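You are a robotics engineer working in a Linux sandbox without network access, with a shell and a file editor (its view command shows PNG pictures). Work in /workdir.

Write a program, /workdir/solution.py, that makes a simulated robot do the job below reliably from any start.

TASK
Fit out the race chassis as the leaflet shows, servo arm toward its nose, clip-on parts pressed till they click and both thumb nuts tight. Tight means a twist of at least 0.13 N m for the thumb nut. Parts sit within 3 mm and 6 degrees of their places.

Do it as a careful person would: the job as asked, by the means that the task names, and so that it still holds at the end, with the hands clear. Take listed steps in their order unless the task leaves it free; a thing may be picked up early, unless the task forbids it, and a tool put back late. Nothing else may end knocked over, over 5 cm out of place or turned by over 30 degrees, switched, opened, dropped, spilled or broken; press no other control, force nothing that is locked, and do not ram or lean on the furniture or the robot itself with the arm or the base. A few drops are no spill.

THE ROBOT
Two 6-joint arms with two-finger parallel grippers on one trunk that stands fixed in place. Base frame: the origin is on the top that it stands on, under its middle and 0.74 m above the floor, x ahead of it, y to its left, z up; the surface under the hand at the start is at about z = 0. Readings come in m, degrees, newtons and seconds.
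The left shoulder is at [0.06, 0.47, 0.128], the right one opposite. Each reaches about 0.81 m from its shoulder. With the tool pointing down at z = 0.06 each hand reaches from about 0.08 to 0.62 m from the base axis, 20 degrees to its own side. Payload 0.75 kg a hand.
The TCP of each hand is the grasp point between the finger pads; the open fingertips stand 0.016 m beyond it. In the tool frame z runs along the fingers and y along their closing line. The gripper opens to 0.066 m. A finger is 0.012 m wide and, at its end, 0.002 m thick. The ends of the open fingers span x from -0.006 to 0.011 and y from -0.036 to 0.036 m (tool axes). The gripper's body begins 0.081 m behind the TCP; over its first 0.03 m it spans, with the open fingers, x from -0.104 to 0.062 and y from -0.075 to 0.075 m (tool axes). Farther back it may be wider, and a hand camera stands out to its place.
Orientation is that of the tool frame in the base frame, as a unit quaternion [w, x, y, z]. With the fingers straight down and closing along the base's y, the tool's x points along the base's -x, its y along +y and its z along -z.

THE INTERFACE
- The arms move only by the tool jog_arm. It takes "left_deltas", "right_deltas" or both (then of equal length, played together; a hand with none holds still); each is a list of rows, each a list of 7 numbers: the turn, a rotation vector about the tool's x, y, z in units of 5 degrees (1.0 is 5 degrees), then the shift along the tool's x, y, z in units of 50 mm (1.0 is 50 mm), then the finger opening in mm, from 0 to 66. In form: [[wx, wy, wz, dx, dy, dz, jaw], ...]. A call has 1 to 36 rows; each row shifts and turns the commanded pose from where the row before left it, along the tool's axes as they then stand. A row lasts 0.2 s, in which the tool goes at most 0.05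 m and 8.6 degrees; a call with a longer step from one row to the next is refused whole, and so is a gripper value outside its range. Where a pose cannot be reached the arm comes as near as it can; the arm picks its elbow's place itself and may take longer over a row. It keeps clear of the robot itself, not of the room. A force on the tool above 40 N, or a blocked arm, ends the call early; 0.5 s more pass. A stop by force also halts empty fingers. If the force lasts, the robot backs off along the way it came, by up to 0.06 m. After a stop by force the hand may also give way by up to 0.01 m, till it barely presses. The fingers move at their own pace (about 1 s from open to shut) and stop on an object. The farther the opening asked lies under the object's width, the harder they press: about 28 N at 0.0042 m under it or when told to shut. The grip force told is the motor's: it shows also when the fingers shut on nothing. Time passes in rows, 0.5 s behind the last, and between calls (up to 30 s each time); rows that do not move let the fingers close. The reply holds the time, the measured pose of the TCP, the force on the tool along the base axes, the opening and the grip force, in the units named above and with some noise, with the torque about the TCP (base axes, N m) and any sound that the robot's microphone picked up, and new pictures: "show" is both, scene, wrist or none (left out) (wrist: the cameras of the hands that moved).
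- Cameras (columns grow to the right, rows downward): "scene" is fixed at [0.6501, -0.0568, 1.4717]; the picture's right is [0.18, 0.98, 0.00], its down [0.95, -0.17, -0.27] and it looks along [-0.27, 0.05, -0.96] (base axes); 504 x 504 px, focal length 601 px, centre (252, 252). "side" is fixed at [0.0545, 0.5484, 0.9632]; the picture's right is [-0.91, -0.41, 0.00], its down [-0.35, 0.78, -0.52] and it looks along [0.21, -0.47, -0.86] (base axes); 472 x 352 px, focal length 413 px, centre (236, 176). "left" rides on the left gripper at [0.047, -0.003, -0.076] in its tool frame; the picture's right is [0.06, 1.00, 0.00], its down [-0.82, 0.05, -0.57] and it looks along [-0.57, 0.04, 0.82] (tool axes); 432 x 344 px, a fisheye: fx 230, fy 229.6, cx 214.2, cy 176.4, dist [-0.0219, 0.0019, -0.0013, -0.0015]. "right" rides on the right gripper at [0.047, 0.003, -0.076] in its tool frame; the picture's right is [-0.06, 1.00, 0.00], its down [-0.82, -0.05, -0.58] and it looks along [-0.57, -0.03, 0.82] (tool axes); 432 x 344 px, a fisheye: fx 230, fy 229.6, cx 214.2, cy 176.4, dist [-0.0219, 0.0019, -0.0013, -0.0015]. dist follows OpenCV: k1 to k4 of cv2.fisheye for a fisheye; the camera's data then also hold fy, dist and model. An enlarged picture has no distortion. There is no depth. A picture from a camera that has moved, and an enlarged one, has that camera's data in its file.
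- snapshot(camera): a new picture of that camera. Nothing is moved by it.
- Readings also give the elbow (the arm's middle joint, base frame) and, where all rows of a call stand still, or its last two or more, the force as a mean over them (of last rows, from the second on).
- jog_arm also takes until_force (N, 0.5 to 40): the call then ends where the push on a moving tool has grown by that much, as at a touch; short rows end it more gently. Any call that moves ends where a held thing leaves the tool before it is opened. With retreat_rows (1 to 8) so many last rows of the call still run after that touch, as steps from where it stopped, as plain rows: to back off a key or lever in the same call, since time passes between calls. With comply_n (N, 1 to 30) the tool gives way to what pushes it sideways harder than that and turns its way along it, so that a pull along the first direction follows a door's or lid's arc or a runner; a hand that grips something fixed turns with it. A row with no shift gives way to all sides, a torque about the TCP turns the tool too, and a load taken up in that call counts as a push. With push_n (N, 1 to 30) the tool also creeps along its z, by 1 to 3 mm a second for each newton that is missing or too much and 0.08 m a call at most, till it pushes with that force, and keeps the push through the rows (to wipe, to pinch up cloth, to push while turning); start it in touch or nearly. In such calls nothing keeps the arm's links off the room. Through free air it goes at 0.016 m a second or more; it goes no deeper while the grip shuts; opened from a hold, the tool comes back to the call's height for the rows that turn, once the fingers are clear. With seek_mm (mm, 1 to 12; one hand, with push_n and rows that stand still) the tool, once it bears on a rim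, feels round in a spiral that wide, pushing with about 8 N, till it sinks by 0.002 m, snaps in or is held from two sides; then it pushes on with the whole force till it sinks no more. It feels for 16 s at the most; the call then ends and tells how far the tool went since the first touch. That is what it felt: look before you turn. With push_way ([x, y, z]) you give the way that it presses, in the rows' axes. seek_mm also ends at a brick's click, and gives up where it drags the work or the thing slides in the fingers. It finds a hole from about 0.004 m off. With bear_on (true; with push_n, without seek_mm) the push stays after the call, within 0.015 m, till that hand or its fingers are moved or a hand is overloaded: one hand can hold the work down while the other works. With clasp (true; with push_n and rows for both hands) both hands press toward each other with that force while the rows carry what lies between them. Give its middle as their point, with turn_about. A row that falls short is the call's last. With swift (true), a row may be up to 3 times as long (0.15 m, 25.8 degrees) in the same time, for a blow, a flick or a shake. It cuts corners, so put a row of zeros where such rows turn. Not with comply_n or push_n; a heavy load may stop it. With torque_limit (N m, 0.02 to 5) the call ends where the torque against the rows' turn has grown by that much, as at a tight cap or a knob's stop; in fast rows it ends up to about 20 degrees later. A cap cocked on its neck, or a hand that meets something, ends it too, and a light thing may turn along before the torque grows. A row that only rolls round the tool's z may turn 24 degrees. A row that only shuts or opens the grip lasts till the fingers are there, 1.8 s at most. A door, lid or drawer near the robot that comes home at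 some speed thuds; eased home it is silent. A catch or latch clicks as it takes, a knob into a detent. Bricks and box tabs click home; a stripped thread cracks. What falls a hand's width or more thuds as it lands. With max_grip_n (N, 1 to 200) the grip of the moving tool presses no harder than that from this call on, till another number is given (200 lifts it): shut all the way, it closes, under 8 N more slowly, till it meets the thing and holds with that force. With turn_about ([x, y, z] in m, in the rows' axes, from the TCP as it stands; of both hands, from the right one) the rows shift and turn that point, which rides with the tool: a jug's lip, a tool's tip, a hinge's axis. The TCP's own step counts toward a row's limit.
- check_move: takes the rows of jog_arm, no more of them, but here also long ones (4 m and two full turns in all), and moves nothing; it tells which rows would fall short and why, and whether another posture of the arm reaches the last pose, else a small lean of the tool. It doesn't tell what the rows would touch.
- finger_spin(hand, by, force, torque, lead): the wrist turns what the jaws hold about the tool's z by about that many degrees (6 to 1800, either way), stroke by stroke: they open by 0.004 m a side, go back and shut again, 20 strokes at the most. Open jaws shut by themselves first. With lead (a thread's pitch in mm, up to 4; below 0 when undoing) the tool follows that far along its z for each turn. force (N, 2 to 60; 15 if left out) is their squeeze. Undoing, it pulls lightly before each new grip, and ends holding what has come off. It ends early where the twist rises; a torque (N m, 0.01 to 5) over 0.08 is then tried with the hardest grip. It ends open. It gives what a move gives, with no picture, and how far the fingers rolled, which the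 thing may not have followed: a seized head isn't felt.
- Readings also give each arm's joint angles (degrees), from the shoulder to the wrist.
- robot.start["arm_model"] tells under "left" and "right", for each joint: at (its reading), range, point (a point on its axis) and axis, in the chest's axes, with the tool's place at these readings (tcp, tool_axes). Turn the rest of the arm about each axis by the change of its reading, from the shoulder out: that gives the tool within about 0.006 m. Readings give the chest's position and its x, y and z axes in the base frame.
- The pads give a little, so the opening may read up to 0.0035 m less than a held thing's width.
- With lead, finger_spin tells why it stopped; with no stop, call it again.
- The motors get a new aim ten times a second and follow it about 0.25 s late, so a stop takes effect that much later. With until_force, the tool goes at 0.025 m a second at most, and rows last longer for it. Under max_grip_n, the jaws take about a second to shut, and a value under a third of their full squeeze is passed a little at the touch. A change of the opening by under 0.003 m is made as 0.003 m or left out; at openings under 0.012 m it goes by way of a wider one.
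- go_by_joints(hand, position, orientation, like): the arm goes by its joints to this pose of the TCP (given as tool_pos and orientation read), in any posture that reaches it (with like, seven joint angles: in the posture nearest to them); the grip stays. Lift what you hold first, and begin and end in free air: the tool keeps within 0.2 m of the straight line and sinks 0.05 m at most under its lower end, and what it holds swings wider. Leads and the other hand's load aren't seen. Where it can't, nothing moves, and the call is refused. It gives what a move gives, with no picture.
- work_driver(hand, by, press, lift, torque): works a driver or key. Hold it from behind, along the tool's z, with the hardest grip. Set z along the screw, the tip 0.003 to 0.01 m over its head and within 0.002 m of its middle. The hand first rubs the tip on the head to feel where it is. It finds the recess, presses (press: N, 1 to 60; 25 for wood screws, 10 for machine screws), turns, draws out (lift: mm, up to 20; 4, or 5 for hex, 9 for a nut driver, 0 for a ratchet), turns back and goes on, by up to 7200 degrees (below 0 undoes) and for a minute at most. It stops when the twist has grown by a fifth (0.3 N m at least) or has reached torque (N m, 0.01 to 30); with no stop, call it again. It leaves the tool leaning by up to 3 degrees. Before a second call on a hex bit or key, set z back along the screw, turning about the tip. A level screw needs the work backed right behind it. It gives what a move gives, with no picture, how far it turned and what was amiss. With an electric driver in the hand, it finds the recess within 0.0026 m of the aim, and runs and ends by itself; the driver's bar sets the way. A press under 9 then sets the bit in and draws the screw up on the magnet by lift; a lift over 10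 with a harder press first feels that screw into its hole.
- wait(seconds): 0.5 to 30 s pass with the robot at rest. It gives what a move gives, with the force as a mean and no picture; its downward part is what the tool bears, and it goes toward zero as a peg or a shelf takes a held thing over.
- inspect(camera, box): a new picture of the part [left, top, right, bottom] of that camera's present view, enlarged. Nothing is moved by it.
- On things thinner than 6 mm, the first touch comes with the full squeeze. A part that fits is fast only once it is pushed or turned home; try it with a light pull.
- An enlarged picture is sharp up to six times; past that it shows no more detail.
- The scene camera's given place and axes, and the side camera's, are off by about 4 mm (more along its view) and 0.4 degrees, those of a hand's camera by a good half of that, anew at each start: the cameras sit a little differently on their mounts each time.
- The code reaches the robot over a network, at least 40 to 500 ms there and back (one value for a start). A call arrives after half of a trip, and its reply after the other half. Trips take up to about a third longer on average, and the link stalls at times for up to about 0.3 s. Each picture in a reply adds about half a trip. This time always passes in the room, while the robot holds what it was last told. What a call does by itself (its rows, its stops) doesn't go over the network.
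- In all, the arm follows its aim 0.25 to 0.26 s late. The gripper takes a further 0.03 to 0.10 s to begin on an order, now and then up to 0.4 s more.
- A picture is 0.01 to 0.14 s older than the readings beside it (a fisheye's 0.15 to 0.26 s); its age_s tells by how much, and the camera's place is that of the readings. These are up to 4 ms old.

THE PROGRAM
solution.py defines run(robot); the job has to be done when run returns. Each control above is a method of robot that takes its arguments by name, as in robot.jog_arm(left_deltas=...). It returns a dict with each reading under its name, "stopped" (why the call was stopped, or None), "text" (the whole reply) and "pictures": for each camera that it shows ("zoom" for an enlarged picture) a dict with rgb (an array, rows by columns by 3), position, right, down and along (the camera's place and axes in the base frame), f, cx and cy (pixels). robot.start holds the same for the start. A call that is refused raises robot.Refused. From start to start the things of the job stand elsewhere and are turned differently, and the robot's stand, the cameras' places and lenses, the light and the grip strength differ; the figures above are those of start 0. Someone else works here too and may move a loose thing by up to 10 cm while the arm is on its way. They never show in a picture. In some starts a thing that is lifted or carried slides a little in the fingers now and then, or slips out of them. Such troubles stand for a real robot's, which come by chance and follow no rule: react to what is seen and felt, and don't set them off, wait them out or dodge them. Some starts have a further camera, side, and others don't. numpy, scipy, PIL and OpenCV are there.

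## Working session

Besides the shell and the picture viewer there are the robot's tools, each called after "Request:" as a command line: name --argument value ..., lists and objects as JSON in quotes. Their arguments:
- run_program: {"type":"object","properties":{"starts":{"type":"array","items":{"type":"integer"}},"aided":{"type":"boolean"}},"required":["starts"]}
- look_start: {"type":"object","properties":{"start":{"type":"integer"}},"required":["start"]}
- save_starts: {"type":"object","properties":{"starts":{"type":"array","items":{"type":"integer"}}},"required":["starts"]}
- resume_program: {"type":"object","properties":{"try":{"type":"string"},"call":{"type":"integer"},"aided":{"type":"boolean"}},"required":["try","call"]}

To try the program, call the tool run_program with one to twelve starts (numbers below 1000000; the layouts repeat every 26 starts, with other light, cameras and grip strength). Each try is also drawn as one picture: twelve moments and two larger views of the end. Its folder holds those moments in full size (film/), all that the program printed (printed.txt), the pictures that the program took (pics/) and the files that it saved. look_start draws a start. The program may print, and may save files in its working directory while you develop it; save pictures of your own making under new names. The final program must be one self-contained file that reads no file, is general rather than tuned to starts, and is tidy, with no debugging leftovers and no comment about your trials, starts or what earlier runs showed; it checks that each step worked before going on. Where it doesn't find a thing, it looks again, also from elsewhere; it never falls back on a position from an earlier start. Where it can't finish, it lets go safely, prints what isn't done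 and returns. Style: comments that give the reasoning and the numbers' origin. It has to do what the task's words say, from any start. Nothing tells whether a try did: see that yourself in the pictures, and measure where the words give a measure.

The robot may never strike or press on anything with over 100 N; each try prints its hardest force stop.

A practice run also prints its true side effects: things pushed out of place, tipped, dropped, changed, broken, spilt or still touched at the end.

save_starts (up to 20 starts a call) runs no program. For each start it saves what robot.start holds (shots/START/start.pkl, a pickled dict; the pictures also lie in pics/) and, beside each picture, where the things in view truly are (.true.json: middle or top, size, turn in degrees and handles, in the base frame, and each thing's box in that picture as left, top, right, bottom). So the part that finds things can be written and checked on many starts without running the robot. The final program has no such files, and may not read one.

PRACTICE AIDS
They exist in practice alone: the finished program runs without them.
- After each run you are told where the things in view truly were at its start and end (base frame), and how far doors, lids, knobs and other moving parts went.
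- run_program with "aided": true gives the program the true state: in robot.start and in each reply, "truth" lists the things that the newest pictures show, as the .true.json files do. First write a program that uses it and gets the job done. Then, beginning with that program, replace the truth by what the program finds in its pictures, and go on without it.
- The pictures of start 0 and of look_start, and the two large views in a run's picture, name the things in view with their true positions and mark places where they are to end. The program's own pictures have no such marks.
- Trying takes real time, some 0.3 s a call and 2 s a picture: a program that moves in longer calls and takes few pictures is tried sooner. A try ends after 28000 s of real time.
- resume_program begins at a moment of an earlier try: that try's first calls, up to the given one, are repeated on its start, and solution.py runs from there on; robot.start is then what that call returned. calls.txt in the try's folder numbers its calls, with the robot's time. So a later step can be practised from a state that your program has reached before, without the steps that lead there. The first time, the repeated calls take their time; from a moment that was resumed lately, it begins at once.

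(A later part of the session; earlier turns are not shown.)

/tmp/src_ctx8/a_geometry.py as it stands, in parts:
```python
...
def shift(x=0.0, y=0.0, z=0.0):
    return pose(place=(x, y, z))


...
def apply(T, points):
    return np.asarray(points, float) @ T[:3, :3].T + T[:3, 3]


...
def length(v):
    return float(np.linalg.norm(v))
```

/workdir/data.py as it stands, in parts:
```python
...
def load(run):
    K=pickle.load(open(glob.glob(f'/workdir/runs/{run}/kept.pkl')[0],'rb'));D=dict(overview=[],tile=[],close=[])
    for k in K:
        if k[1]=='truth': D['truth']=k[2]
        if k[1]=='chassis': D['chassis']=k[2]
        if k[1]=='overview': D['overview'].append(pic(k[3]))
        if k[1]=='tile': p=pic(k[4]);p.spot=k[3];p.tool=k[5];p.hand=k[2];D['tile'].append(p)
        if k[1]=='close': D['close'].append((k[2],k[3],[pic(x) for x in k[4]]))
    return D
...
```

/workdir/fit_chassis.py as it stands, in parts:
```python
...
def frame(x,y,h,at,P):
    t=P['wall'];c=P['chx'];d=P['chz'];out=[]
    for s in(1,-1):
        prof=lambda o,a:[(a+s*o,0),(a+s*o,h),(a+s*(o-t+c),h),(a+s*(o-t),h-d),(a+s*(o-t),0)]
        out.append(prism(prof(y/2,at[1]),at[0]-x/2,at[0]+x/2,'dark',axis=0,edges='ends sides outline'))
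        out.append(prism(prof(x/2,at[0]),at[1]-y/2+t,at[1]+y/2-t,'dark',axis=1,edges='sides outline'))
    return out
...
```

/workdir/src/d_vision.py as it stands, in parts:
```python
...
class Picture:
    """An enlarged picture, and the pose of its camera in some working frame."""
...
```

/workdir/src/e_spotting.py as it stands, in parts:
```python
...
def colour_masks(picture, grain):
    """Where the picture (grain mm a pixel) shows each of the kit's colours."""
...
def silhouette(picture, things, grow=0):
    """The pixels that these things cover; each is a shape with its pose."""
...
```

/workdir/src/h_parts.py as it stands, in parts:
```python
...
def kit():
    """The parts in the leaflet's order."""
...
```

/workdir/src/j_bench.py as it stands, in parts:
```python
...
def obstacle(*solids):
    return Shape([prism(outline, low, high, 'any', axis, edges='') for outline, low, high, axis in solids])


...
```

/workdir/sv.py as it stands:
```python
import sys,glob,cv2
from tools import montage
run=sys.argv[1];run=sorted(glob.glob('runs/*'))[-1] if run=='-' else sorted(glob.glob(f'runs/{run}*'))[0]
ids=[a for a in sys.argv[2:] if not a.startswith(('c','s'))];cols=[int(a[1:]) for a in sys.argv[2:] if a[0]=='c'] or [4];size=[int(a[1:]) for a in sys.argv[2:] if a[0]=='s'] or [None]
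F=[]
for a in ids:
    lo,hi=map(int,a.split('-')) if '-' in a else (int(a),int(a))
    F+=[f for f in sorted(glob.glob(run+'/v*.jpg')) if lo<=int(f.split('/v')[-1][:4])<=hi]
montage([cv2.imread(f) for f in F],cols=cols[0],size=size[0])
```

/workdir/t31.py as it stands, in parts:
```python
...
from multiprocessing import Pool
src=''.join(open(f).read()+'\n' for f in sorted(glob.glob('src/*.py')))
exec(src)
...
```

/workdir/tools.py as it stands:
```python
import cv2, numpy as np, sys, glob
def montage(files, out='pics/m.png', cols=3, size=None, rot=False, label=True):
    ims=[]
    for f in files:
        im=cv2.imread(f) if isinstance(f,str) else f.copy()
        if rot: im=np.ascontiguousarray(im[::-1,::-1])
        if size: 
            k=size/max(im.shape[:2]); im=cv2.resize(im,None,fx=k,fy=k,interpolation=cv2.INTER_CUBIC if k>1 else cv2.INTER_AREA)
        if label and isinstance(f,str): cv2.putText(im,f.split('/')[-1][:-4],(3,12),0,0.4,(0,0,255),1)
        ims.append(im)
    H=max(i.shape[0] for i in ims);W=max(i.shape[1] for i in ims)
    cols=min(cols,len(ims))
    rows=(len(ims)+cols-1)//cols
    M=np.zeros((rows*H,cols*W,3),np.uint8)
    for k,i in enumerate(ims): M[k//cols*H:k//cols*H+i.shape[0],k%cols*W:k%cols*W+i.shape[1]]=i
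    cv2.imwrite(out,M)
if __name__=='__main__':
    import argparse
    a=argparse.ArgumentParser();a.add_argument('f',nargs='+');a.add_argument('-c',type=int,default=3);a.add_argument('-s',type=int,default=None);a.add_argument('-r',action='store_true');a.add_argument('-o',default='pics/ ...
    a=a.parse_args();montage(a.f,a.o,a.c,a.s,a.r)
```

```bash
cd /workdir; export OMP_NUM_THREADS=1 OPENBLAS_NUM_THREADS=1; nohup python -u t34.py 032_start24 > /tmp/t34.out 2>&1 & 
cd /workdir; cat src/i_planning.py; grep -n "spot\|identify" runs/032_start37/printed.txt | cut -c1-140 | head -60
```

```text
# ----------------------------------------------------------------------------
# Planning: which hand takes a part, how, and whether it has to be set down on the way.
# Costs have no unit; 1 is about a lean of 20 degrees at the seat.
# ----------------------------------------------------------------------------

BACK_OFF = 38.0     # from so far before a grasp, the camera sees the whole part past the fingers
EXTRA_LEG = 4.0     # the cost of setting a part down and taking it anew
COLLISION = 100.0
HEADINGS = [turn(Z * yaw) for yaw in range(0, 360, 30)]


def resting(part, attitude, spot):
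    """The pose in which a part, turned thus, lies on the table with its middle over a spot."""
    low = apply(attitude, part.shape.corners)[:, 2].min()
    return shift(*(spot - apply(attitude, part.shape.middle)[:2]), -low) @ attitude


def tilt_of(T):
    return angle(T[:3, 2], Z)


class Station:
    """A pose of a part, with the things round it, at which a hand takes or leaves it.

    seat: the pose in the chassis' frame, if it is the part's seat.
    onward: the cost of getting from here to the seat.
    rests: the pose that the part comes to when it is let go here.
    """

    def __init__(self, part, T, things, seat=None):
        self.part, self.T, self.things, self.seat = part, T, things, seat
        self.tools, self.known, self.onward, self.rests = T @ part.grasps, {}, 0.0, T

    def lean_costs(self, arm, tools):
        """Beyond 56 degrees of lean, the gripper's body comes down to the table."""
        tilts = np.degrees(np.arccos(np.clip(-tools[..., 2, 2], -1, 1)))
        wrists = tools[..., :3, 3] - WRIST * tools[..., :3, 2] - arm.shoulder
        near = (np.linalg.norm(wrists, axis=-1) < length(UPPER_ARM) + FOREARM) & (tilts < 56)
        costs = (tilts / (30 if self.seat is None else 20)) ** 2 + (np.maximum(tilts - 40, 0) / 10) ** 2
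        return np.where(near, costs, np.inf)

    def judge(self, arm, tool, width):
        """The cost of a tool pose for its tight spots, and the opening to come or go with."""
        if self.seat is None:
            plays, away = (14, 7), tool @ shift(z=-20)
        else:
            plays, away = (6, 4), shift(z=self.part.entry + 6) @ tool
        q, q_away = arm.solve(tool), arm.solve(away)
        if q is None or q_away is None:
            return np.inf, None
        options = []
        for rank, play in enumerate(plays):
            jaw = min(OPEN, width + play)
            room = clearance(apply(tool, hand_points(jaw)), self.things)
            options.append((rank + 0.3 * max(0.0, 4 - room) ** 2 + COLLISION * (room < 0.6), jaw))
            if room > 3:
                break
        cost, jaw = min(options)
        if self.seat is None and cost < COLLISION:
            hover = apply(tool @ shift(z=-BACK_OFF), hand_points(OPEN))
            cost += COLLISION * (clearance(np.r_[hover, hover + 25 * Z, hover + 50 * Z], self.things) < 2)
        # A nearly stretched elbow places the tool badly, and a wrist near its end leaves no play.
        stretch, twist = (50 if self.seat is None else 58) - min(q[2], q_away[2]), abs(q[5]) - 140
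        return cost + (max(0.0, stretch) / 8) ** 2 + (max(0.0, twist) / 20) ** 2, jaw

    def cost(self, arm, k):
        if (arm, k) not in self.known:
            self.known[arm, k] = self.judge(arm, self.tools[k], self.part.widths[k])
        return self.known[arm, k][0]


Move = collections.namedtuple('Move', 'cost arm grasp source target', defaults=[None] * 4)


def best_move(arms, source, targets, limit=COLLISION, dislikes=0.0):
    """The cheapest way to carry a part from one station to any of the others in one grasp."""
    part, best = source.part, Move(limit)
    if not targets:
        return best
    rough = np.array([[target.lean_costs(arm, target.tools) + target.onward for target in targets]
                      + source.lean_costs(arm, source.tools) for arm in arms]) + part.dislikes + dislikes
    # A frail grip is kept for short ways, and can't press a part home.
    rough += part.frail * np.array([[0.1 * length(gap(target.T, source.T)[3:]) if target.seat is None
                                     else COLLISION] for target in targets])
    for flat in np.argsort(rough, axis=None):
        a, t, k = np.unravel_index(flat, rough.shape)
        cost = rough[a, t, k]
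        if cost >= best.cost:
            break
        if part.fits_fingers(k):
            for station in (source, targets[t]):
                cost += station.cost(arms[a], k) if cost < best.cost else 0
            if cost < best.cost:
                best = Move(cost, arms[a], k, source, targets[t])
    return best


class Route:
    """The ways of a part to its seat: straight, or by way of a free spot on the table.

    A part on its side is stood up by taking it with a lean one way and leaving it with a
    lean the other way. If there is no room for that, it is first laid on a spot as it is.
    """

    def __init__(self, arms, part, things, chassis, spots):
        self.arms, self.part, self.things, self.spots = arms, part, things, spots
        self.seats = [Station(part, chassis @ seat, things, seat) for seat in part.seats]
        self.uprights = functools.cache(lambda spot: self.stages(pose(), spot, self.seats, 8))

    def station(self, attitude, spot, onward=0.0):
        station = Station(self.part, resting(self.part, pose(attitude[:3, :3]), np.array(spot)), self.things)
        station.onward = onward
        return station

    def stages(self, attitude, spot, further, limit):
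        """The headings of a part on a spot from which one of the further stations is in reach."""
        stations = []
        for heading in HEADINGS:
            station = self.station(heading @ attitude, spot)
            move = best_move(self.arms, station, further, limit)
            station.onward = EXTRA_LEG + move.cost
            stations += [station] if move.arm else []
        return stations

    def nearly_uprights(self, spot):
        """Let go within 20 degrees of upright, a part drops flat: none tips over short of 39."""
        stations = list(self.uprights(spot))
        for level, tilt in itertools.product(self.uprights(spot), tipped(20, 4, 1)):
            stations.append(self.station(level.T @ tilt, spot, level.onward + 1))
            stations[-1].rests = level.T
        return stations

    def first_move(self, source, dislikes):
        """The spots are weighed in their order, and only while the best way so far is a dear one."""
        best, tilt = best_move(self.arms, source, self.seats, COLLISION, dislikes), tilt_of(source.T)

        def better(stations):
            move = best_move(self.arms, source, stations, best.cost, dislikes)
            return move if move.arm else best

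        for rank, spot in enumerate(self.spots):
            if best.cost > EXTRA_LEG + 1 + 2 * rank:
                best = better(self.nearly_uprights(spot) if tilt > 60 else self.uprights(spot))
        for rank, spot in enumerate(self.spots):
            if best.cost > 4 * EXTRA_LEG + 2 * rank and tilt > 30:
                for attitude in [source.T] if abs(tilt - 90) < 15 and best.arm else self.part.sides:
                    best = better(self.stages(attitude, spot, self.nearly_uprights(spot), 25))
        # Out of a nook, any way of lying on the open table is a step forward.
        if best.arm is None:
            best = better(self.anyhow())
        return best

    def anyhow(self):
        return [self.station(heading @ attitude, spot, EXTRA_LEG + tilt_of(attitude) / 10)
                for attitude in [pose()] + tipped(90, 4, 1) + tipped(180, 1, 1)
                for heading in HEADINGS for spot in self.spots]

    def destination(self, load, planned=None):
        """Where to take a part as it now lies in the hand: as planned, if that will still do."""
        def cost(station):
            tool = station.T @ inv(load.T)
            lean = station.lean_costs(load.arm, tool)
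            return station.onward + lean + (station.judge(load.arm, tool, load.width)[0] if lean < np.inf else 0)

        if planned is not None and cost(planned) < COLLISION:
            return planned
        return min(([] if planned is None else [planned] + self.seats) + self.anyhow(), key=cost)
21:[62] spot yellow [ 451.56 -243.71   15.  ] 8424 True 0.01
22:[67] identify ['wing'] wing 0.67 [ 453.39 -240.1    19.98] 0.88
24:[67] spot purple [ 367.1  -320.58   15.  ] 1443 True 0.04
25:[71] identify ['heat sink'] heat sink 0.8 [ 368.62 -325.5    20.64] 0.13
27:[71] spot red [ 292.67 -243.74   15.  ] 4423 True 0.08
28:[76] identify ['battery'] battery 0.84 [ 293.48 -242.78   16.3 ] 0.72
30:[76] spot green [418.73 416.29  15.  ] 837 True 0.27
31:[83] identify ['receiver'] receiver 0.81 [418.82 415.36  15.44] 0.34
33:[83] spot red [244.41 376.23  15.  ] 393 True 0.03
34:[87] identify ['servo arm'] servo arm 0.81 [243.81 376.64  13.51] 0.16
36:[87] spot blue [322.66 431.03  15.  ] 2196 True 0.04
37:[92] identify ['cover'] cover 0.76 [320.97 432.27  17.77] 11.42
39:[92] spot green [426.28 372.33  15.  ] 316 True 0.05
40:[96] identify ['nut'] nut 0.58 [425.94 374.56  14.27] 0.74
42:[96] spot green [559.06 313.95  15.  ] 345 True 0.14
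43:[100] identify ['nut'] nut 0.53 [562.54 314.77   8.67] 0.72
45:[100] spot blue [524.1  398.96  15.  ] 1060 True 0.19
46:[105] identify ['clamp'] clamp 0.65 [526.98 400.29  10.  ] 9.35
48:[110] spot grey [460.24 303.11  15.  ] 1362 True 0.31
49:[114] identify ['fan', 'servo', 'speed controller'] fan 0.89 [459.85 302.85  12.89] 0.13
51:[114] spot grey [400.12 315.43  15.  ] 2156 True 0.36
52:[119] identify ['speed controller', 'servo', 'motor', 'brace'] speed controller 0.81 [396.76 315.84  18.15] 0.49
54:[119] spot grey [564.27 237.14  15.  ] 3488 True 0.44
55:[127] identify ['brace', 'motor', 'servo'] brace 0.52 [550.65 209.34  18.74] 55.31
57:[127] spot grey [ 284.45 -329.81   15.  ] 2700 True 0.66
58:[133] identify ['motor', 'servo'] motor 0.81 [ 277.2  -326.63   20.55] 1.58
60:[133] spot grey [ 591.7  -101.05   15.  ] 1108 True 0.76
61:[141] identify ['servo'] servo 0.32 [ 584.32 -117.63   22.71] 31.54
62:[144] spot grey [591.28 -40.47  15.  ] 1960 True 0.41
63:[151] identify ['servo'] servo 0.39 [579.83 -44.04  32.18] 89.83
64:[151] spot grey [599.52  72.35  15.  ] 1918 True 0.64
65:[160] identify ['servo'] servo 0.29 [586.52  62.47  41.65] 82.25
66:[160] spot grey [580.16   0.6   15.  ] 1040 True 0.82
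67:[168] identify ['servo'] servo 0.36 [568.21 -15.97  32.  ] 25.54
68:[168] spot grey [268.88 572.76  15.  ] 989 True 0.87
69:[174] identify ['servo'] servo 0.22 [272.88 576.81  22.13] 96.35
70:[174] spot grey [270.12 533.15  15.  ] 868 True 1.0
71:[178] identify ['servo'] servo 0.24 [268.39 531.55  34.04] 93.04
72:[178] spot grey [548.59 309.71  15.  ] 1324 False 1.08
73:[184] identify ['servo'] servo 0.14 [549.49 294.03  28.2 ] 37.71
74:[184] spot grey [360.61 309.74  15.  ] 1202 False 1.11
75:[188] identify ['servo'] servo 0.36 [384.57 315.98  28.99] 15.07
76:[193] spot grey [561.18 230.38  15.  ] 1535 True 0.43
77:[200] identify ['servo'] servo 0.31 [562.18 229.55  22.78] 88.31
78:[203] spot grey [258.64 270.84  15.  ] 2066 True 0.47
79:[209] identify ['servo'] servo 0.76 [255.81 273.07  26.94] 0.05
247:[607] spot grey [560.77 232.53  15.  ] 1775 True 1.11
248:[614] identify ['brace'] brace 0.72 [551.95 191.63   4.62] 62.47
251:[619] spot grey [565.33 113.53  15.  ] 3677 True 0.38
252:[626] identify ['brace'] brace 0.48 [555.86 134.05   7.75] 9.91
253:[626] spot grey [560.28 232.12  15.  ] 1881 True 1.05
254:[634] identify ['brace'] brace 0.71 [552.79 191.16   3.45] 62.07
257:[639] spot grey [565.42 113.25  15.  ] 3604 True 0.4
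258:[646] identify ['brace'] brace 0.46 [555.69 116.8    7.55] 11.01
259:[646] spot grey [560.59 232.16  15.  ] 1897 True 1.05
260:[654] identify ['brace'] brace 0.71 [552.88 191.04   3.53] 62.28
263:[659] spot grey [565.08 114.77  15.  ] 3616 True 0.4
264:[666] identify ['brace'] brace 0.48 [558.68 118.13   0.2 ] 5.45
265:[666] spot grey [560.63 232.6   15.  ] 1815 True 1.09
266:[674] identify ['brace'] brace 0.72 [552.3  191.51   4.  ] 62.31
```

```bash
cd /workdir; python sv.py 032_start37 40-62 605-614 c4 s400; ls runs/032_start37/v00[456]*.jpg runs/032_start37/v06[01]*; sed -n 1,21p runs/032_start37/printed.txt | cut -c1-150 | tail -6
```

```text
runs/032_start37/v0042.jpg
runs/032_start37/v0045.jpg
runs/032_start37/v0047.jpg
runs/032_start37/v0049.jpg
runs/032_start37/v0051.jpg
runs/032_start37/v0053.jpg
runs/032_start37/v0056.jpg
runs/032_start37/v0058.jpg
runs/032_start37/v0060.jpg
runs/032_start37/v0062.jpg
runs/032_start37/v0066.jpg
runs/032_start37/v0067.jpg
runs/032_start37/v0607.jpg
runs/032_start37/v0613.jpg
runs/032_start37/v0614.jpg
runs/032_start37/v0619.jpg
[36] cal right 0.6
[38] cal right 0.7
[40] cal right 0.74
[42] board 0.85 1 [-0.23  0.22  1.76 20.16  0.82 -1.92]
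[45] board 0.75 0 [ 0.12 -0.06  0.56 -1.8  -6.1  -0.37]
[62] spot yellow [ 451.56 -243.71   15.  ] 8424 True 0.01
```

View /workdir/pics/m.png

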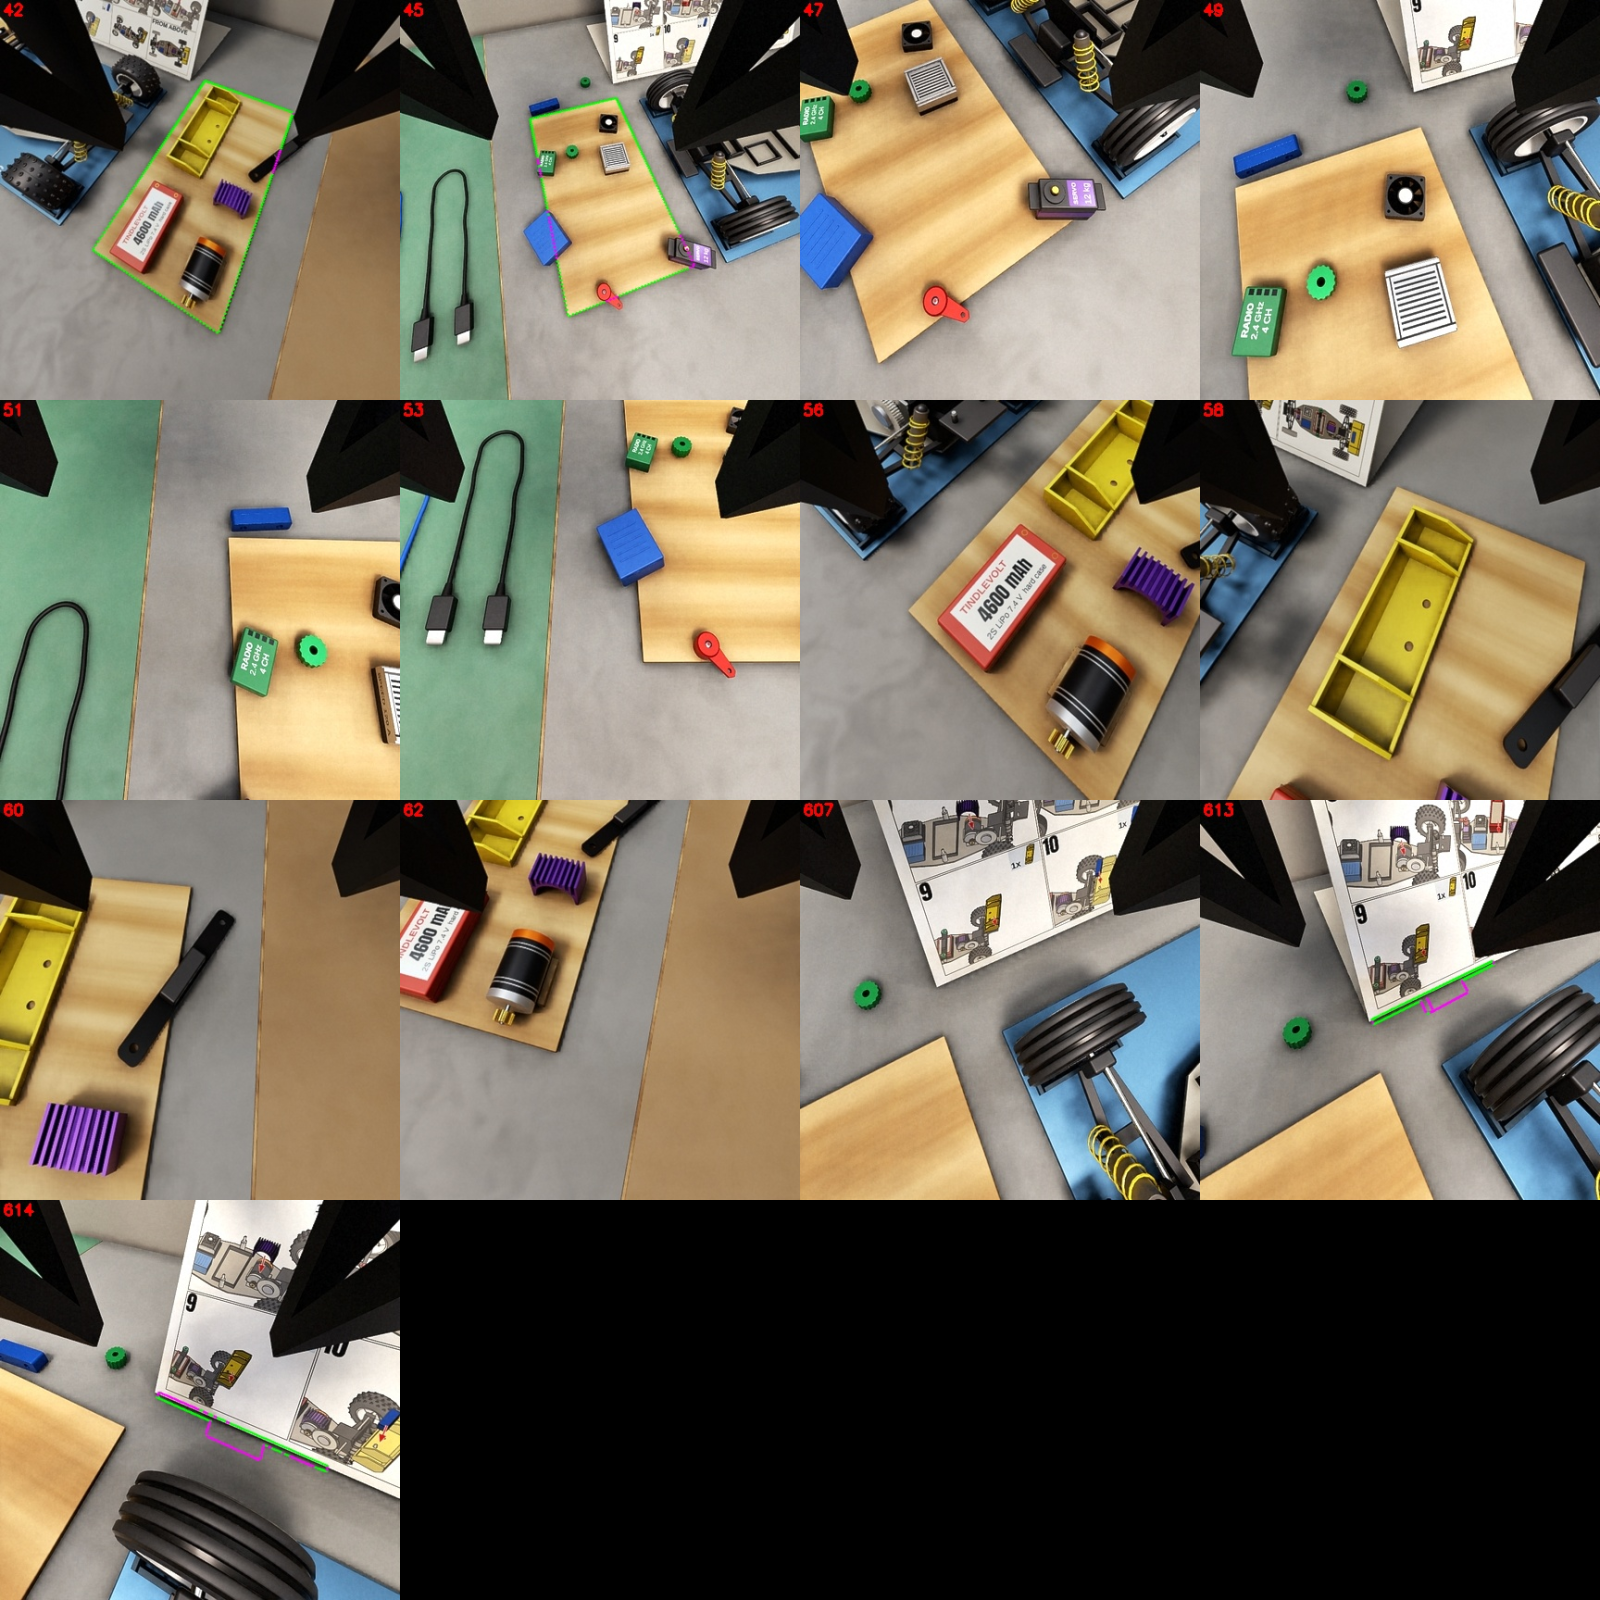

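```bash
cd /workdir; export OMP_NUM_THREADS=1 OPENBLAS_NUM_THREADS=1; cat /tmp/t34.out; python - <<'E'
import json,glob,numpy as np
for s in sorted(glob.glob('shots/*'),key=lambda s:int(s.split('/')[1]))[:26]:
    T={}
    for f in glob.glob(s+'/**/*.true.json',recursive=True):
        d=json.load(open(f))
        d=d if isinstance(d,list) else d.get('things',d)
        for t in d: T[t['name']]=t
    if s.endswith('/0'): print(list(T)); print([t for n,t in T.items() if 'leaf' in n or 'sheet' in n or 'stand' in n])
E
```

```text
['steering servo', 'radio receiver', 'speed controller', 'brushless motor', 'race battery', 'battery brace', 'buggy wing', 'servo arm', 'receiver cover', 'cooling fan', 'heat sink', 'thumb nut', 'wing clamp', 'race chassis', 'set-up jig']
[]
```

```bash
cd /workdir; export OMP_NUM_THREADS=1 OPENBLAS_NUM_THREADS=1; cat > t35.py <<'E'
import pickle,glob
exec(''.join(open(f).read()+'\n' for f in sorted(glob.glob('src/*.py'))))
from tools import montage
L=obstacle(([(183, 0), (275, 280), (370, 0)], -235, 270, 1))
ims=[]
for run in ['032_start37','032_start27','032_start3','032_start8','030_start28','030_start36','032_start31','030_start30']:
    E=[e for e in pickle.load(open(f'runs/{run}/kept.pkl','rb')) if e[1]=='tile']
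    for e in (E[1],E[5]):
        p=Picture(e[2],e[2]['frame']);C=e[4]
        m=silhouette(p,[(L,shift(*C[:2,3]))])
        im=p.rgb[...,::-1].copy()
        cv2.drawContours(im,cv2.findContours(np.uint8(m),0,1)[0],-1,(0,0,255),1)
        im=np.ascontiguousarray(im[::-1,::-1]);cv2.putText(im,run,(3,16),0,0.55,(0,0,255),2);ims.append(im)
montage(ims,cols=4,size=380)
E
python t35.py
```

```text
(no output)
```

View /workdir/pics/m.png

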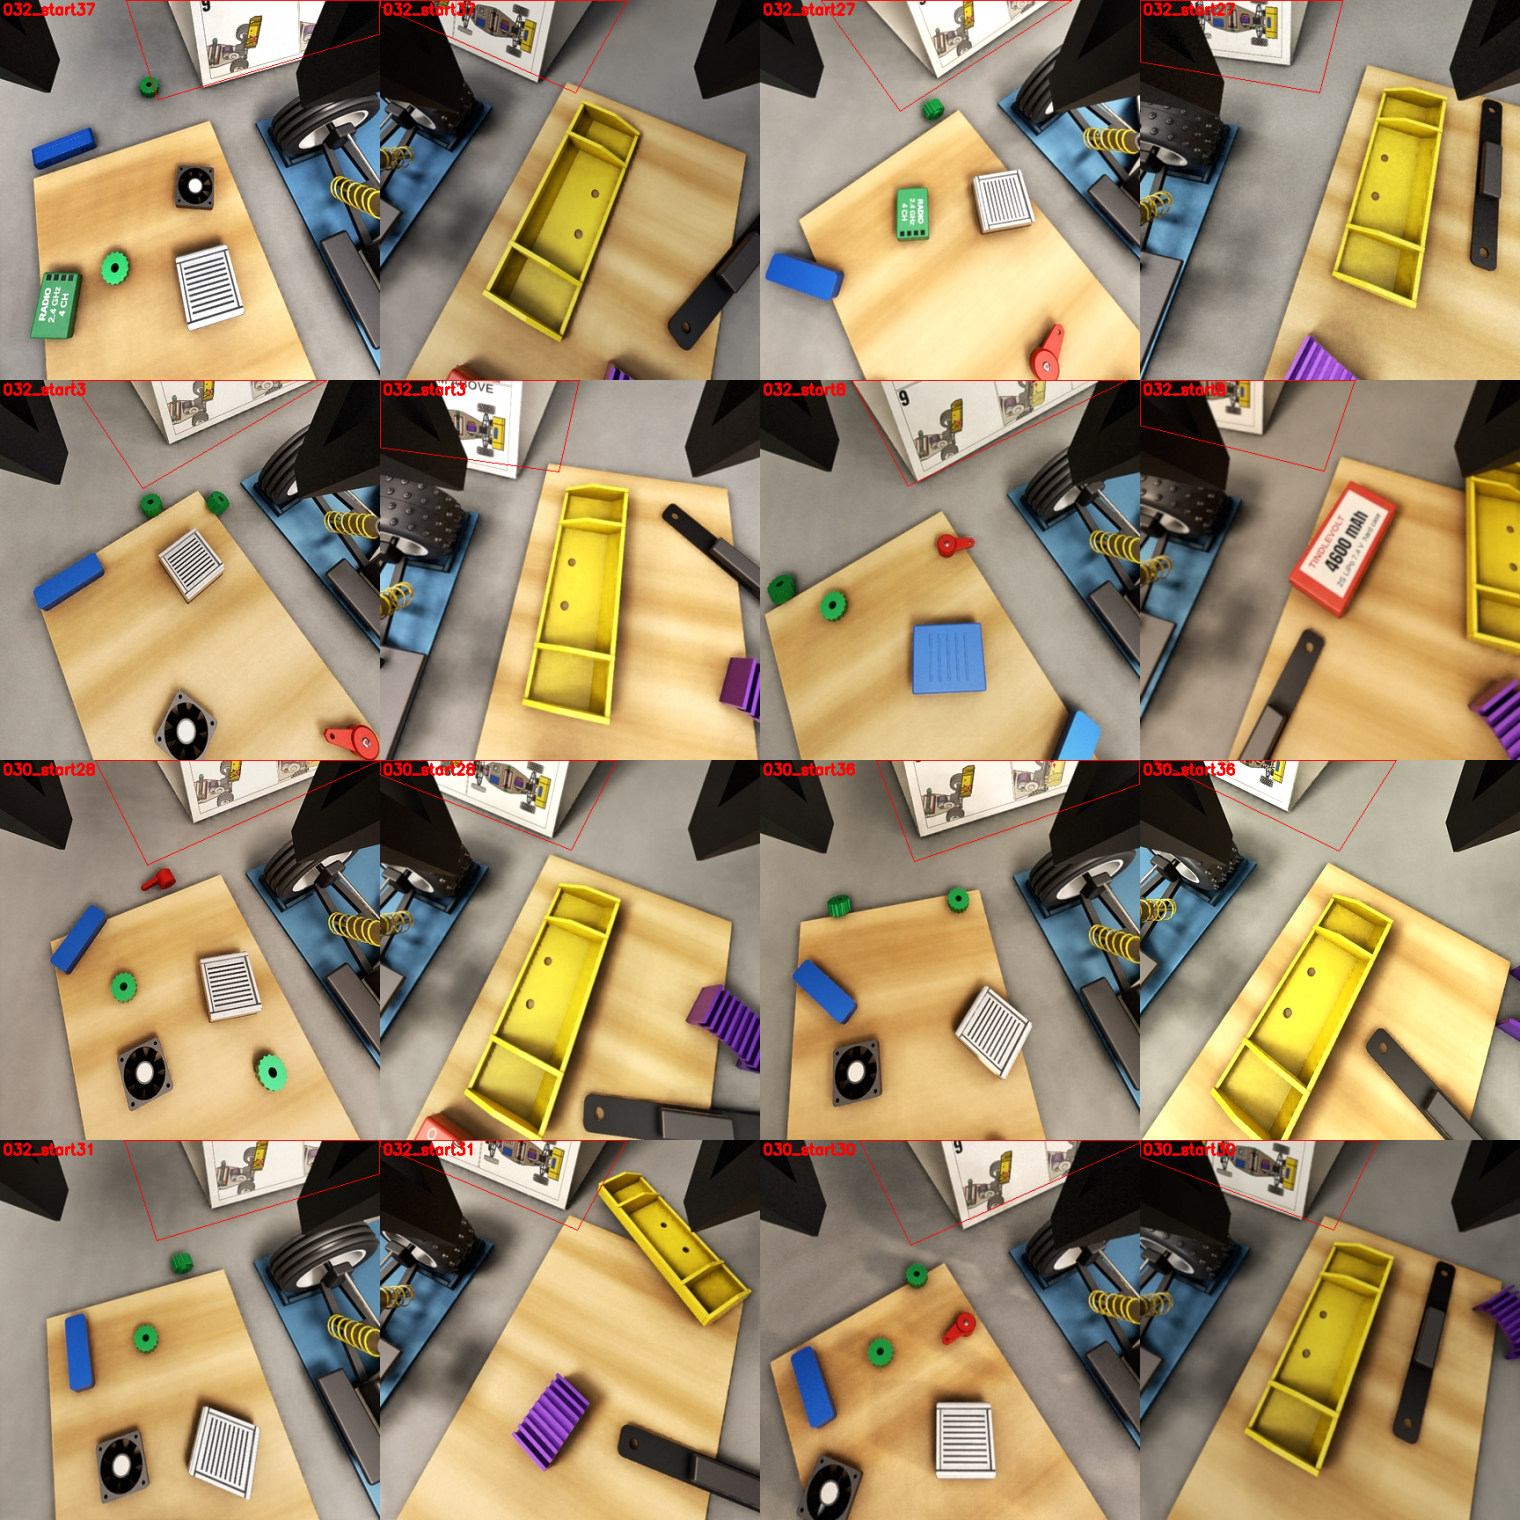

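```bash
cd /workdir; export OMP_NUM_THREADS=1 OPENBLAS_NUM_THREADS=1; cat /tmp/t34.out; cat > t36.py <<'E'
import pickle,glob,re
exec(''.join(open(f).read()+'\n' for f in sorted(glob.glob('src/*.py'))))
K={p.name:p for p in kit()}
def share(part,T,pictures):
    inside=[]
    for p in pictures:
        grain=length(apply(T,part.shape.middle)-p.frame[:3,3])/p.f
        m=silhouette(p,[(part.shape,T)])
        if part.colour=='grey':
            v=p.rgb.max(2);c=v<0.6*np.percentile(v,70)
        else: c=colour_masks(p,grain)[part.colour]>0
        inside.append(c[m])
    return np.concatenate(inside).mean() if sum(map(len,inside)) else 0
R=collections.defaultdict(list)
for f in sorted(glob.glob('runs/0[23]*/kept.pkl')):
    run=f.split('/')[1]
    if run<'026': continue
    sup={int(m[1]):float(m[2]) for m in re.finditer(r"\[(\d+)\] identify \[.*?\] [a-z ]+ ([\d.]+)",open(f'runs/{run}/printed.txt').read())}
    for e in pickle.load(open(f,'rb')):
        if e[1]=='identify' and len(e)==8:
            n,_,names,point,reach,pics,name,T=e
            if n in sup and sup[n]>K[name].clear-0.08:
                R[name].append((round(share(K[name],T,[Picture(d,d['frame']) for d in pics]),2),sup[n],run,n))
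for k,v in R.items():
    v.sort();print(k,len(v),'median',v[len(v)//2][0]);print('   ',[x for x in v if not (x[2]=='032_start37' and x[3]>640 and k=='brace')][:7])
E
python t36.py
```

```text
battery 20 median 0.39
    [(np.float64(0.35), 0.82, '032_start24', 77), (np.float64(0.36), 0.85, '030_start31', 150), (np.float64(0.37), 0.82, '032_start3', 141), (np.float64(0.37), 0.84, '028_start31', 154), (np.float64(0.37), 0.85, '032_start31', 137), (np.float64(0.38), 0.83, '027_start28', 143), (np.float64(0.38), 0.84, '030_start28', 136)]
heat sink 21 median 0.88
    [(np.float64(0.74), 0.79, '030_start31', 67), (np.float64(0.75), 0.79, '028_start31', 67), (np.float64(0.75), 0.79, '032_start31', 67), (np.float64(0.79), 0.8, '028_start37', 71), (np.float64(0.79), 0.8, '030_start37', 71), (np.float64(0.79), 0.8, '032_start37', 71), (np.float64(0.85), 0.83, '028_start27', 71)]
servo arm 67 median 0.97
    [(np.float64(0.89), 0.85, '028_start28', 382), (np.float64(0.93), 0.75, '028_start30', 98), (np.float64(0.93), 0.76, '030_start30', 101), (np.float64(0.93), 0.81, '028_start27', 100), (np.float64(0.93), 0.81, '030_start27', 101), (np.float64(0.93), 0.81, '030_start36', 80), (np.float64(0.93), 0.81, '032_start27', 99)]
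nut 60 median 0.96
    [(np.float64(0.0), 0.36, '032_start24', 825), (np.float64(0.88), 0.58, '030_start37', 87), (np.float64(0.88), 0.58, '032_start37', 96), (np.float64(0.88), 0.59, '028_start37', 96), (np.float64(0.91), 0.56, '032_start24', 102), (np.float64(0.91), 0.56, '032_start31', 87), (np.float64(0.91), 0.57, '028_start30', 102)]
receiver 22 median 0.82
    [(np.float64(0.59), 0.81, '027_start28', 221), (np.float64(0.69), 0.85, '030_start27', 79), (np.float64(0.69), 0.86, '028_start27', 88), (np.float64(0.69), 0.86, '032_start27', 79), (np.float64(0.74), 0.88, '032_start3', 110), (np.float64(0.79), 0.83, '032_start24', 88), (np.float64(0.79), 0.83, '032_start8', 88)]
clamp 29 median 0.94
    [(np.float64(0.59), 0.86, '032_start31', 1259), (np.float64(0.61), 0.84, '030_start28', 1103), (np.float64(0.7), 0.87, '030_start36', 899), (np.float64(0.82), 0.88, '028_start31', 104), (np.float64(0.82), 0.88, '030_start31', 104), (np.float64(0.83), 0.88, '032_start31', 101), (np.float64(0.86), 0.87, '032_start24', 94)]
cover 20 median 0.94
    [(np.float64(0.85), 0.81, '032_start8', 99), (np.float64(0.89), 0.79, '032_start31', 77), (np.float64(0.89), 0.81, '030_start31', 80), (np.float64(0.9), 0.81, '028_start31', 84), (np.float64(0.91), 0.78, '028_start30', 86), (np.float64(0.91), 0.78, '030_start30', 89), (np.float64(0.93), 0.78, '030_start36', 99)]
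fan 24 median 0.91
    [(np.float64(0.76), 0.87, '032_start3', 303), (np.float64(0.9), 0.89, '028_start28', 110), (np.float64(0.91), 0.84, '030_start30', 110), (np.float64(0.91), 0.85, '027_start18', 119), (np.float64(0.91), 0.85, '028_start30', 107), (np.float64(0.91), 0.87, '030_start27', 119), (np.float64(0.91), 0.87, '032_start24', 119)]
servo 22 median 0.75
    [(np.float64(0.47), 0.47, '028_start37', 158), (np.float64(0.69), 0.73, '028_start30', 116), (np.float64(0.7), 0.67, '027_start18', 262), (np.float64(0.7), 0.74, '030_start30', 119), (np.float64(0.71), 0.77, '030_start27', 128), (np.float64(0.71), 0.78, '032_start27', 126), (np.float64(0.72), 0.81, '028_start27', 127)]
speed controller 24 median 0.35
    [(np.float64(0.24), 0.77, '032_start24', 127), (np.float64(0.3), 0.78, '027_start18', 193), (np.float64(0.31), 0.43, '028_start31', 116), (np.float64(0.31), 0.78, '027_start18', 131), (np.float64(0.32), 0.78, '028_start30', 112), (np.float64(0.32), 0.79, '030_start30', 115), (np.float64(0.32), 0.8, '028_start36', 106)]
brace 54 median 0.4
    [(np.float64(0.14), 0.48, '032_start37', 626), (np.float64(0.15), 0.47, '030_start28', 126), (np.float64(0.15), 0.52, '032_start37', 127), (np.float64(0.17), 0.48, '028_start37', 127), (np.float64(0.19), 0.49, '030_start37', 129), (np.float64(0.39), 0.71, '032_start37', 634), (np.float64(0.4), 0.72, '032_start37', 614)]
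motor 21 median 0.62
    [(np.float64(0.59), 0.75, '027_start28', 137), (np.float64(0.59), 0.77, '030_start36', 137), (np.float64(0.59), 0.78, '032_start8', 197), (np.float64(0.59), 0.79, '028_start36', 124), (np.float64(0.6), 0.76, '028_start28', 125), (np.float64(0.6), 0.76, '030_start28', 132), (np.float64(0.6), 0.79, '028_start31', 132)]
wing 58 median 0.54
    [(np.float64(0.42), 0.68, '032_start8', 138), (np.float64(0.42), 0.77, '027_start18', 150), (np.float64(0.47), 0.72, '030_start31', 1174), (np.float64(0.47), 0.72, '030_start31', 1318), (np.float64(0.47), 0.73, '030_start31', 1156), (np.float64(0.48), 0.71, '030_start31', 1084), (np.float64(0.48), 0.72, '030_start31', 1102)]
```

```bash
cd /workdir; cat /tmp/t34.out; cat x7.py x8.py; for r in 035 036; do cut -c1-190 runs/${r}_start3/printed.txt | tail -25; done
```

```text
def views(self, arm, point, distance, headings, slant=32):
    things = self.things()
    for heading in headings:
        for off, more in sorted(itertools.product(steps(180, 20), steps(30, 10)), key=lambda o: abs(o[0]) + 2.5 * abs(o[1])):
            T = arm.viewpoint(point, distance, heading + off, slant + more)
            if arm.solve(T) is not None and clearance(apply(T, hand_points(OPEN)), things) > 9:
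                yield T
                break
Job.views=views
def run(robot):
    R=Rec(robot);J=Job(R);J.R=R;tr=list(robot.start['truth']);J.note=lambda *a:None
    try:
        t=[t for t in tr if t['name']=='race chassis'][0];J.chassis=shift(t['centre'][0]*1e3,t['centre'][1]*1e3,28);J.keep('truth',list(tr))
        for p in J.parts:
            p.truth=[t for t in tr if t['name']==NAMES[p.name]][0];tr.remove(p.truth);p.T=truth_pose(p,p.truth)
        J.active=J.arms[1]
        for arm in J.arms:
            J.use(arm);P=np.array([340,0,30.]);arm.travel(arm.viewpoint(P,400,55*arm.side,40));J.keep('overview',arm.name,arm.zoom(P,600))
        J.calibrate();J.keep('chassis',J.chassis)
        for arm in J.arms[::-1]:
            J.use(arm)
            for x,y in [(-55,260),(125,260),(125,420),(-55,420)]:
                P=apply(J.chassis,(x,-y*arm.side,-15));b=math.degrees(math.atan2(*(P-arm.shoulder)[1::-1]))
                for T in J.views(arm,P,320,[b],20):
                    arm.travel(T,jaw=OPEN);J.keep('tile',arm.name,P,arm.zoom(P,270),arm.tool)
            for p in J.parts:
                if (p.T[1,3]<J.chassis[1,3])!=(arm.side>0): continue
                P=np.array(p.truth['centre'])*1e3;b=math.degrees(math.atan2(*(P-arm.shoulder)[1::-1]));pics=[]
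                for T in J.views(arm,P,150+p.shape.radius,(b-45,b+45)):
                    arm.travel(T,jaw=OPEN,height=min(TRAVEL_HEIGHT,T[2,3]) if pics else TRAVEL_HEIGHT);pics.append(arm.zoom(P,2*p.shape.radius+45))
                J.keep('close',p.name,p.truth,pics,arm.name)
        arm.set_jaw(0);print('grip',arm.reply['left_grip_force'])
    finally: R.log=[];R.save()
def run(robot):
    R=Rec(robot);J=Job(R);J.R=R;a=J.arms[0];rng=np.random.default_rng(0)
    J.park(J.arms[1])
    def gbj(aim):
        T=a.place(aim);x,y,z,w=Rotation.from_matrix(T[:3,:3]).as_quat()
        a.call('go_by_joints',hand=a.name,position=(T[:3,3]/1000).tolist(),orientation=[float(v) for v in (w,x,y,z)],like=np.insert(aim,2,0).tolist())
        a.aim=aim.copy()
    for elbow in (37,46,60,90):
        for r in np.arange(620,200,-1.0):
            T0=shift(*(a.shoulder[:2]+r*unit([1,-1.15])),150)@upright(-49)
            q=a.solve(T0)
            if q is not None and q[2]>elbow: break
        a.travel(T0,OPEN)
        for mode in ('rows','gbj','gbj+wait'):
            a.trim[:]=0;E=[];S=[];t0=a.reply['clock']
            for k in range(10):
                T=shift(*rng.uniform(-3,3,2),3*(-1)**k)@T0;q=a.solve(T,slack=10);q0=a.joints;aim=a.aim_for(q,q0)
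                if mode=='rows': a.play([aim+(0,0,0,0,0,1.2),aim],hold=1)
                else:
                    gbj(aim)
                    if mode!='gbj': a.call('wait',seconds=0.6)
                e=gap(a.tool,T,TIP);E.append(e[3:]);S.append((a.joints-q)*np.sign(q-q0))
            E=np.array(E);S=np.array(S)
            print(elbow,round(r),mode,'rms',np.sqrt((E**2).mean(0)),'std up',E[::2].std(0),'down',E[1::2].std(0),'joint over',S.mean(0),'std',S.std(0),'t',round((a.reply['clock']-t0)/10,2))
        print(a.reply['text'][:100])
    R.save()
[11] top 7 2 [ 0.07 -0.05 -0.04  0.34  2.18  1.65] 8.8 [] [([0.385, 0.006, 0.074], -90.0, 6, [0.066, 0.082])]
[17] top 7 1 [-0.12  0.05 -0.19  0.28  0.25  1.27] 14.6 [] [([0.386, 0.005, 0.074], -90.0, 3, [0.067, 0.081])]
[24] top 7 0 [-0.    0.06 -0.1  -0.25  0.1   1.95] 1.8 [] [([0.385, 0.006, 0.075], -91.0, 4, [0.067, 0.082])]
[32] top 7 -1 [-0.14 -0.04 -0.03 -0.22 -0.75  1.18] 10.3 [] [([0.386, 0.006, 0.074], -91.0, 6, [0.066, 0.082])]
[38] top 7 -2 [-0.04  0.1  -0.19 -0.92 -2.39  1.95] 10.4 [] [([0.386, 0.005, 0.075], -92.0, 2, [0.068, 0.081])]
[44] top 7 -3 [ 0.03  0.04 -0.08 -0.3  -3.51  1.44] 13.7 [] [([0.386, 0.005, 0.074], -92.0, 5, [0.066, 0.082])]
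[52] top 7 -4 [-0.17 -0.04 -0.06 -0.71 -4.33  1.87] 14.8 [] [([0.386, 0.005, 0.074], -91.0, 5, [0.067, 0.082])]
[57] top 7 -5 [-0.15  0.01  0.07 -1.04 -5.23  1.77] 14.6 [] [([0.385, 0.005, 0.074], -90.0, 5, [0.067, 0.082])]
[64] top 0 2 [-0.29 -0.17 -0.19  0.78  1.49  1.62] 12.0 [] [([0.386, 0.005, 0.074], -88.0, 1, [0.068, 0.081])]
[70] top 0 1 [ 0.04  0.04 -0.2   0.11  2.2   0.66] 15.6 [] [([0.386, 0.006, 0.073], -90.0, 7, [0.065, 0.082])]
[77] top 0 0 [-0.04 -0.03  0.1   1.13  0.97  0.77] 11.2 [] [([0.386, 0.006, 0.073], -93.0, 8, [0.065, 0.082])]
[83] top 0 -1 [ 0.11  0.07 -0.09 -0.46 -0.39  0.94] 11.5 [] [([0.386, 0.006, 0.074], -95.0, 7, [0.065, 0.082])]
[92] top 0 -2 [-0.16  0.02  0.01  0.64 -2.35  1.48] 13.6 [] [([0.387, 0.005, 0.074], -94.0, 5, [0.066, 0.082])]
[99] top 0 -3 [-0.26 -0.04  0.09  0.43 -3.67  2.69] 4.3 [] [([0.386, 0.005, 0.075], -96.0, 1, [0.068, 0.081])]
[106] top 0 -4 [-0.24 -0.2   0.09  0.26 -4.27  2.39] 8.3 [] [([0.387, 0.005, 0.075], -96.0, 0, [0.068, 0.081])]
[111] top 0 -5 [-0.09 -0.04  0.02 -0.02 -5.23  2.06] 12.8 [] [([0.387, 0.005, 0.075], -96.0, 0, [0.068, 0.081])]
cpu 1 calls 114
[8] top press left 6 [-0.04 -0.05 -0.21 -0.26  0.43  0.79] [ 3.9 -6.4 16.8] [] [([0.375, -0.002, 0.05], -90.0, 0, [0.028, 0.072]), ([0.385, 0.006, 0.073], -91.0, 6, [0.065, 0.082])]
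[10] top press left 10 [ 0.17  0.01 -0.17 -0.37  1.2   0.55] [-2.1  1.8 13.6] [] [([0.375, -0.002, 0.05], -90.0, 0, [0.028, 0.072]), ([0.385, 0.007, 0.073], -91.0, 8, [0.064, 0.082])]
[12] top press left 14 [ 0.35  0.08 -0.17 -0.58  1.74  0.63] [-1.8  3.2 16. ] [] [([0.375, -0.001, 0.05], -90.0, 1, [0.028, 0.072]), ([0.385, 0.007, 0.073], -91.0, 8, [0.064, 0.082])]
[14] top press left 17 [ 0.35  0.14 -0.21 -0.81  1.65  0.42] [ 10.5 -14.4  28.4] [] [([0.375, -0.001, 0.05], -90.0, 1, [0.028, 0.072]), ([0.384, 0.007, 0.073], -91.0, 7, [0.065, 0.082])]
[16] top press left 21 [ 0.27  0.08 -0.16 -0.77  2.12  0.43] [ 12.  -17.9  32.9] [] [([0.374, -0.001, 0.05], -90.0, 1, [0.028, 0.072]), ([0.384, 0.007, 0.073], -91.0, 7, [0.064, 0.082])]
[([0.374, -0.001, 0.05], -90.0, 0, [0.028, 0.072]), ([0.385, 0.006, 0.075], -91.0, 0, [0.068, 0.081])]
held 14.6 [] [([0.375, -0.001, 0.05], -90.0, 0, [0.028, 0.072]), ([0.385, 0.006, 0.075], -90.0, 0, [0.069, 0.082])]
[32] roll 3 2.62 -0.04 [] [([0.375, -0.002, 0.05], -90.0, 0, [0.028, 0.072]), ([0.385, 0.006, 0.075], -88.0, 0, [0.069, 0.082])]
[34] roll 6 5.37 -0.05 [] [([0.375, -0.002, 0.05], -90.0, 0, [0.028, 0.072]), ([0.385, 0.006, 0.075], -85.0, 1, [0.069, 0.082])]
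[36] roll 10 9.68 0.01 [] [([0.375, -0.002, 0.05], -90.0, 0, [0.028, 0.072]), ([0.384, 0.007, 0.075], -81.0, 2, [0.068, 0.082])]
open [] [([0.375, -0.002, 0.05], -89.0, 0, [0.028, 0.072]), ([0.384, 0.006, 0.075], -80.0, 0, [0.068, 0.081])]
[47] lift [-0.2   1.09  1.09] [2.2, -1.2, -6.3] 14.6 [] [([0.375, -0.002, 0.05], -90.0, 0, [0.028, 0.072]), ([0.384, 0.006, 0.079], -83.0, 1, [0.072, 0.086])]
[49] lift [-0.02  1.08  4.49] [1.5, -1.9, -6.0] 14.6 [] [([0.375, -0.002, 0.05], -90.0, 0, [0.028, 0.072]), ([0.385, 0.006, 0.082], -83.0, 1, [0.076, 0.089])]
[51] lift [0.95 0.79 9.53] [6.5, -8.4, -2.5] 14.6 [] [([0.375, -0.002, 0.05], -90.0, 0, [0.028, 0.072]), ([0.385, 0.006, 0.087], -82.0, 1, [0.081, 0.094])]
[53] lift [ 0.74  1.08 13.03] [1.3, -0.9, -5.8] 14.6 [] [([0.375, -0.002, 0.05], -90.0, 0, [0.028, 0.072]), ([0.385, 0.006, 0.091], -82.0, 1, [0.084, 0.097])]
cpu 0 calls 54
```

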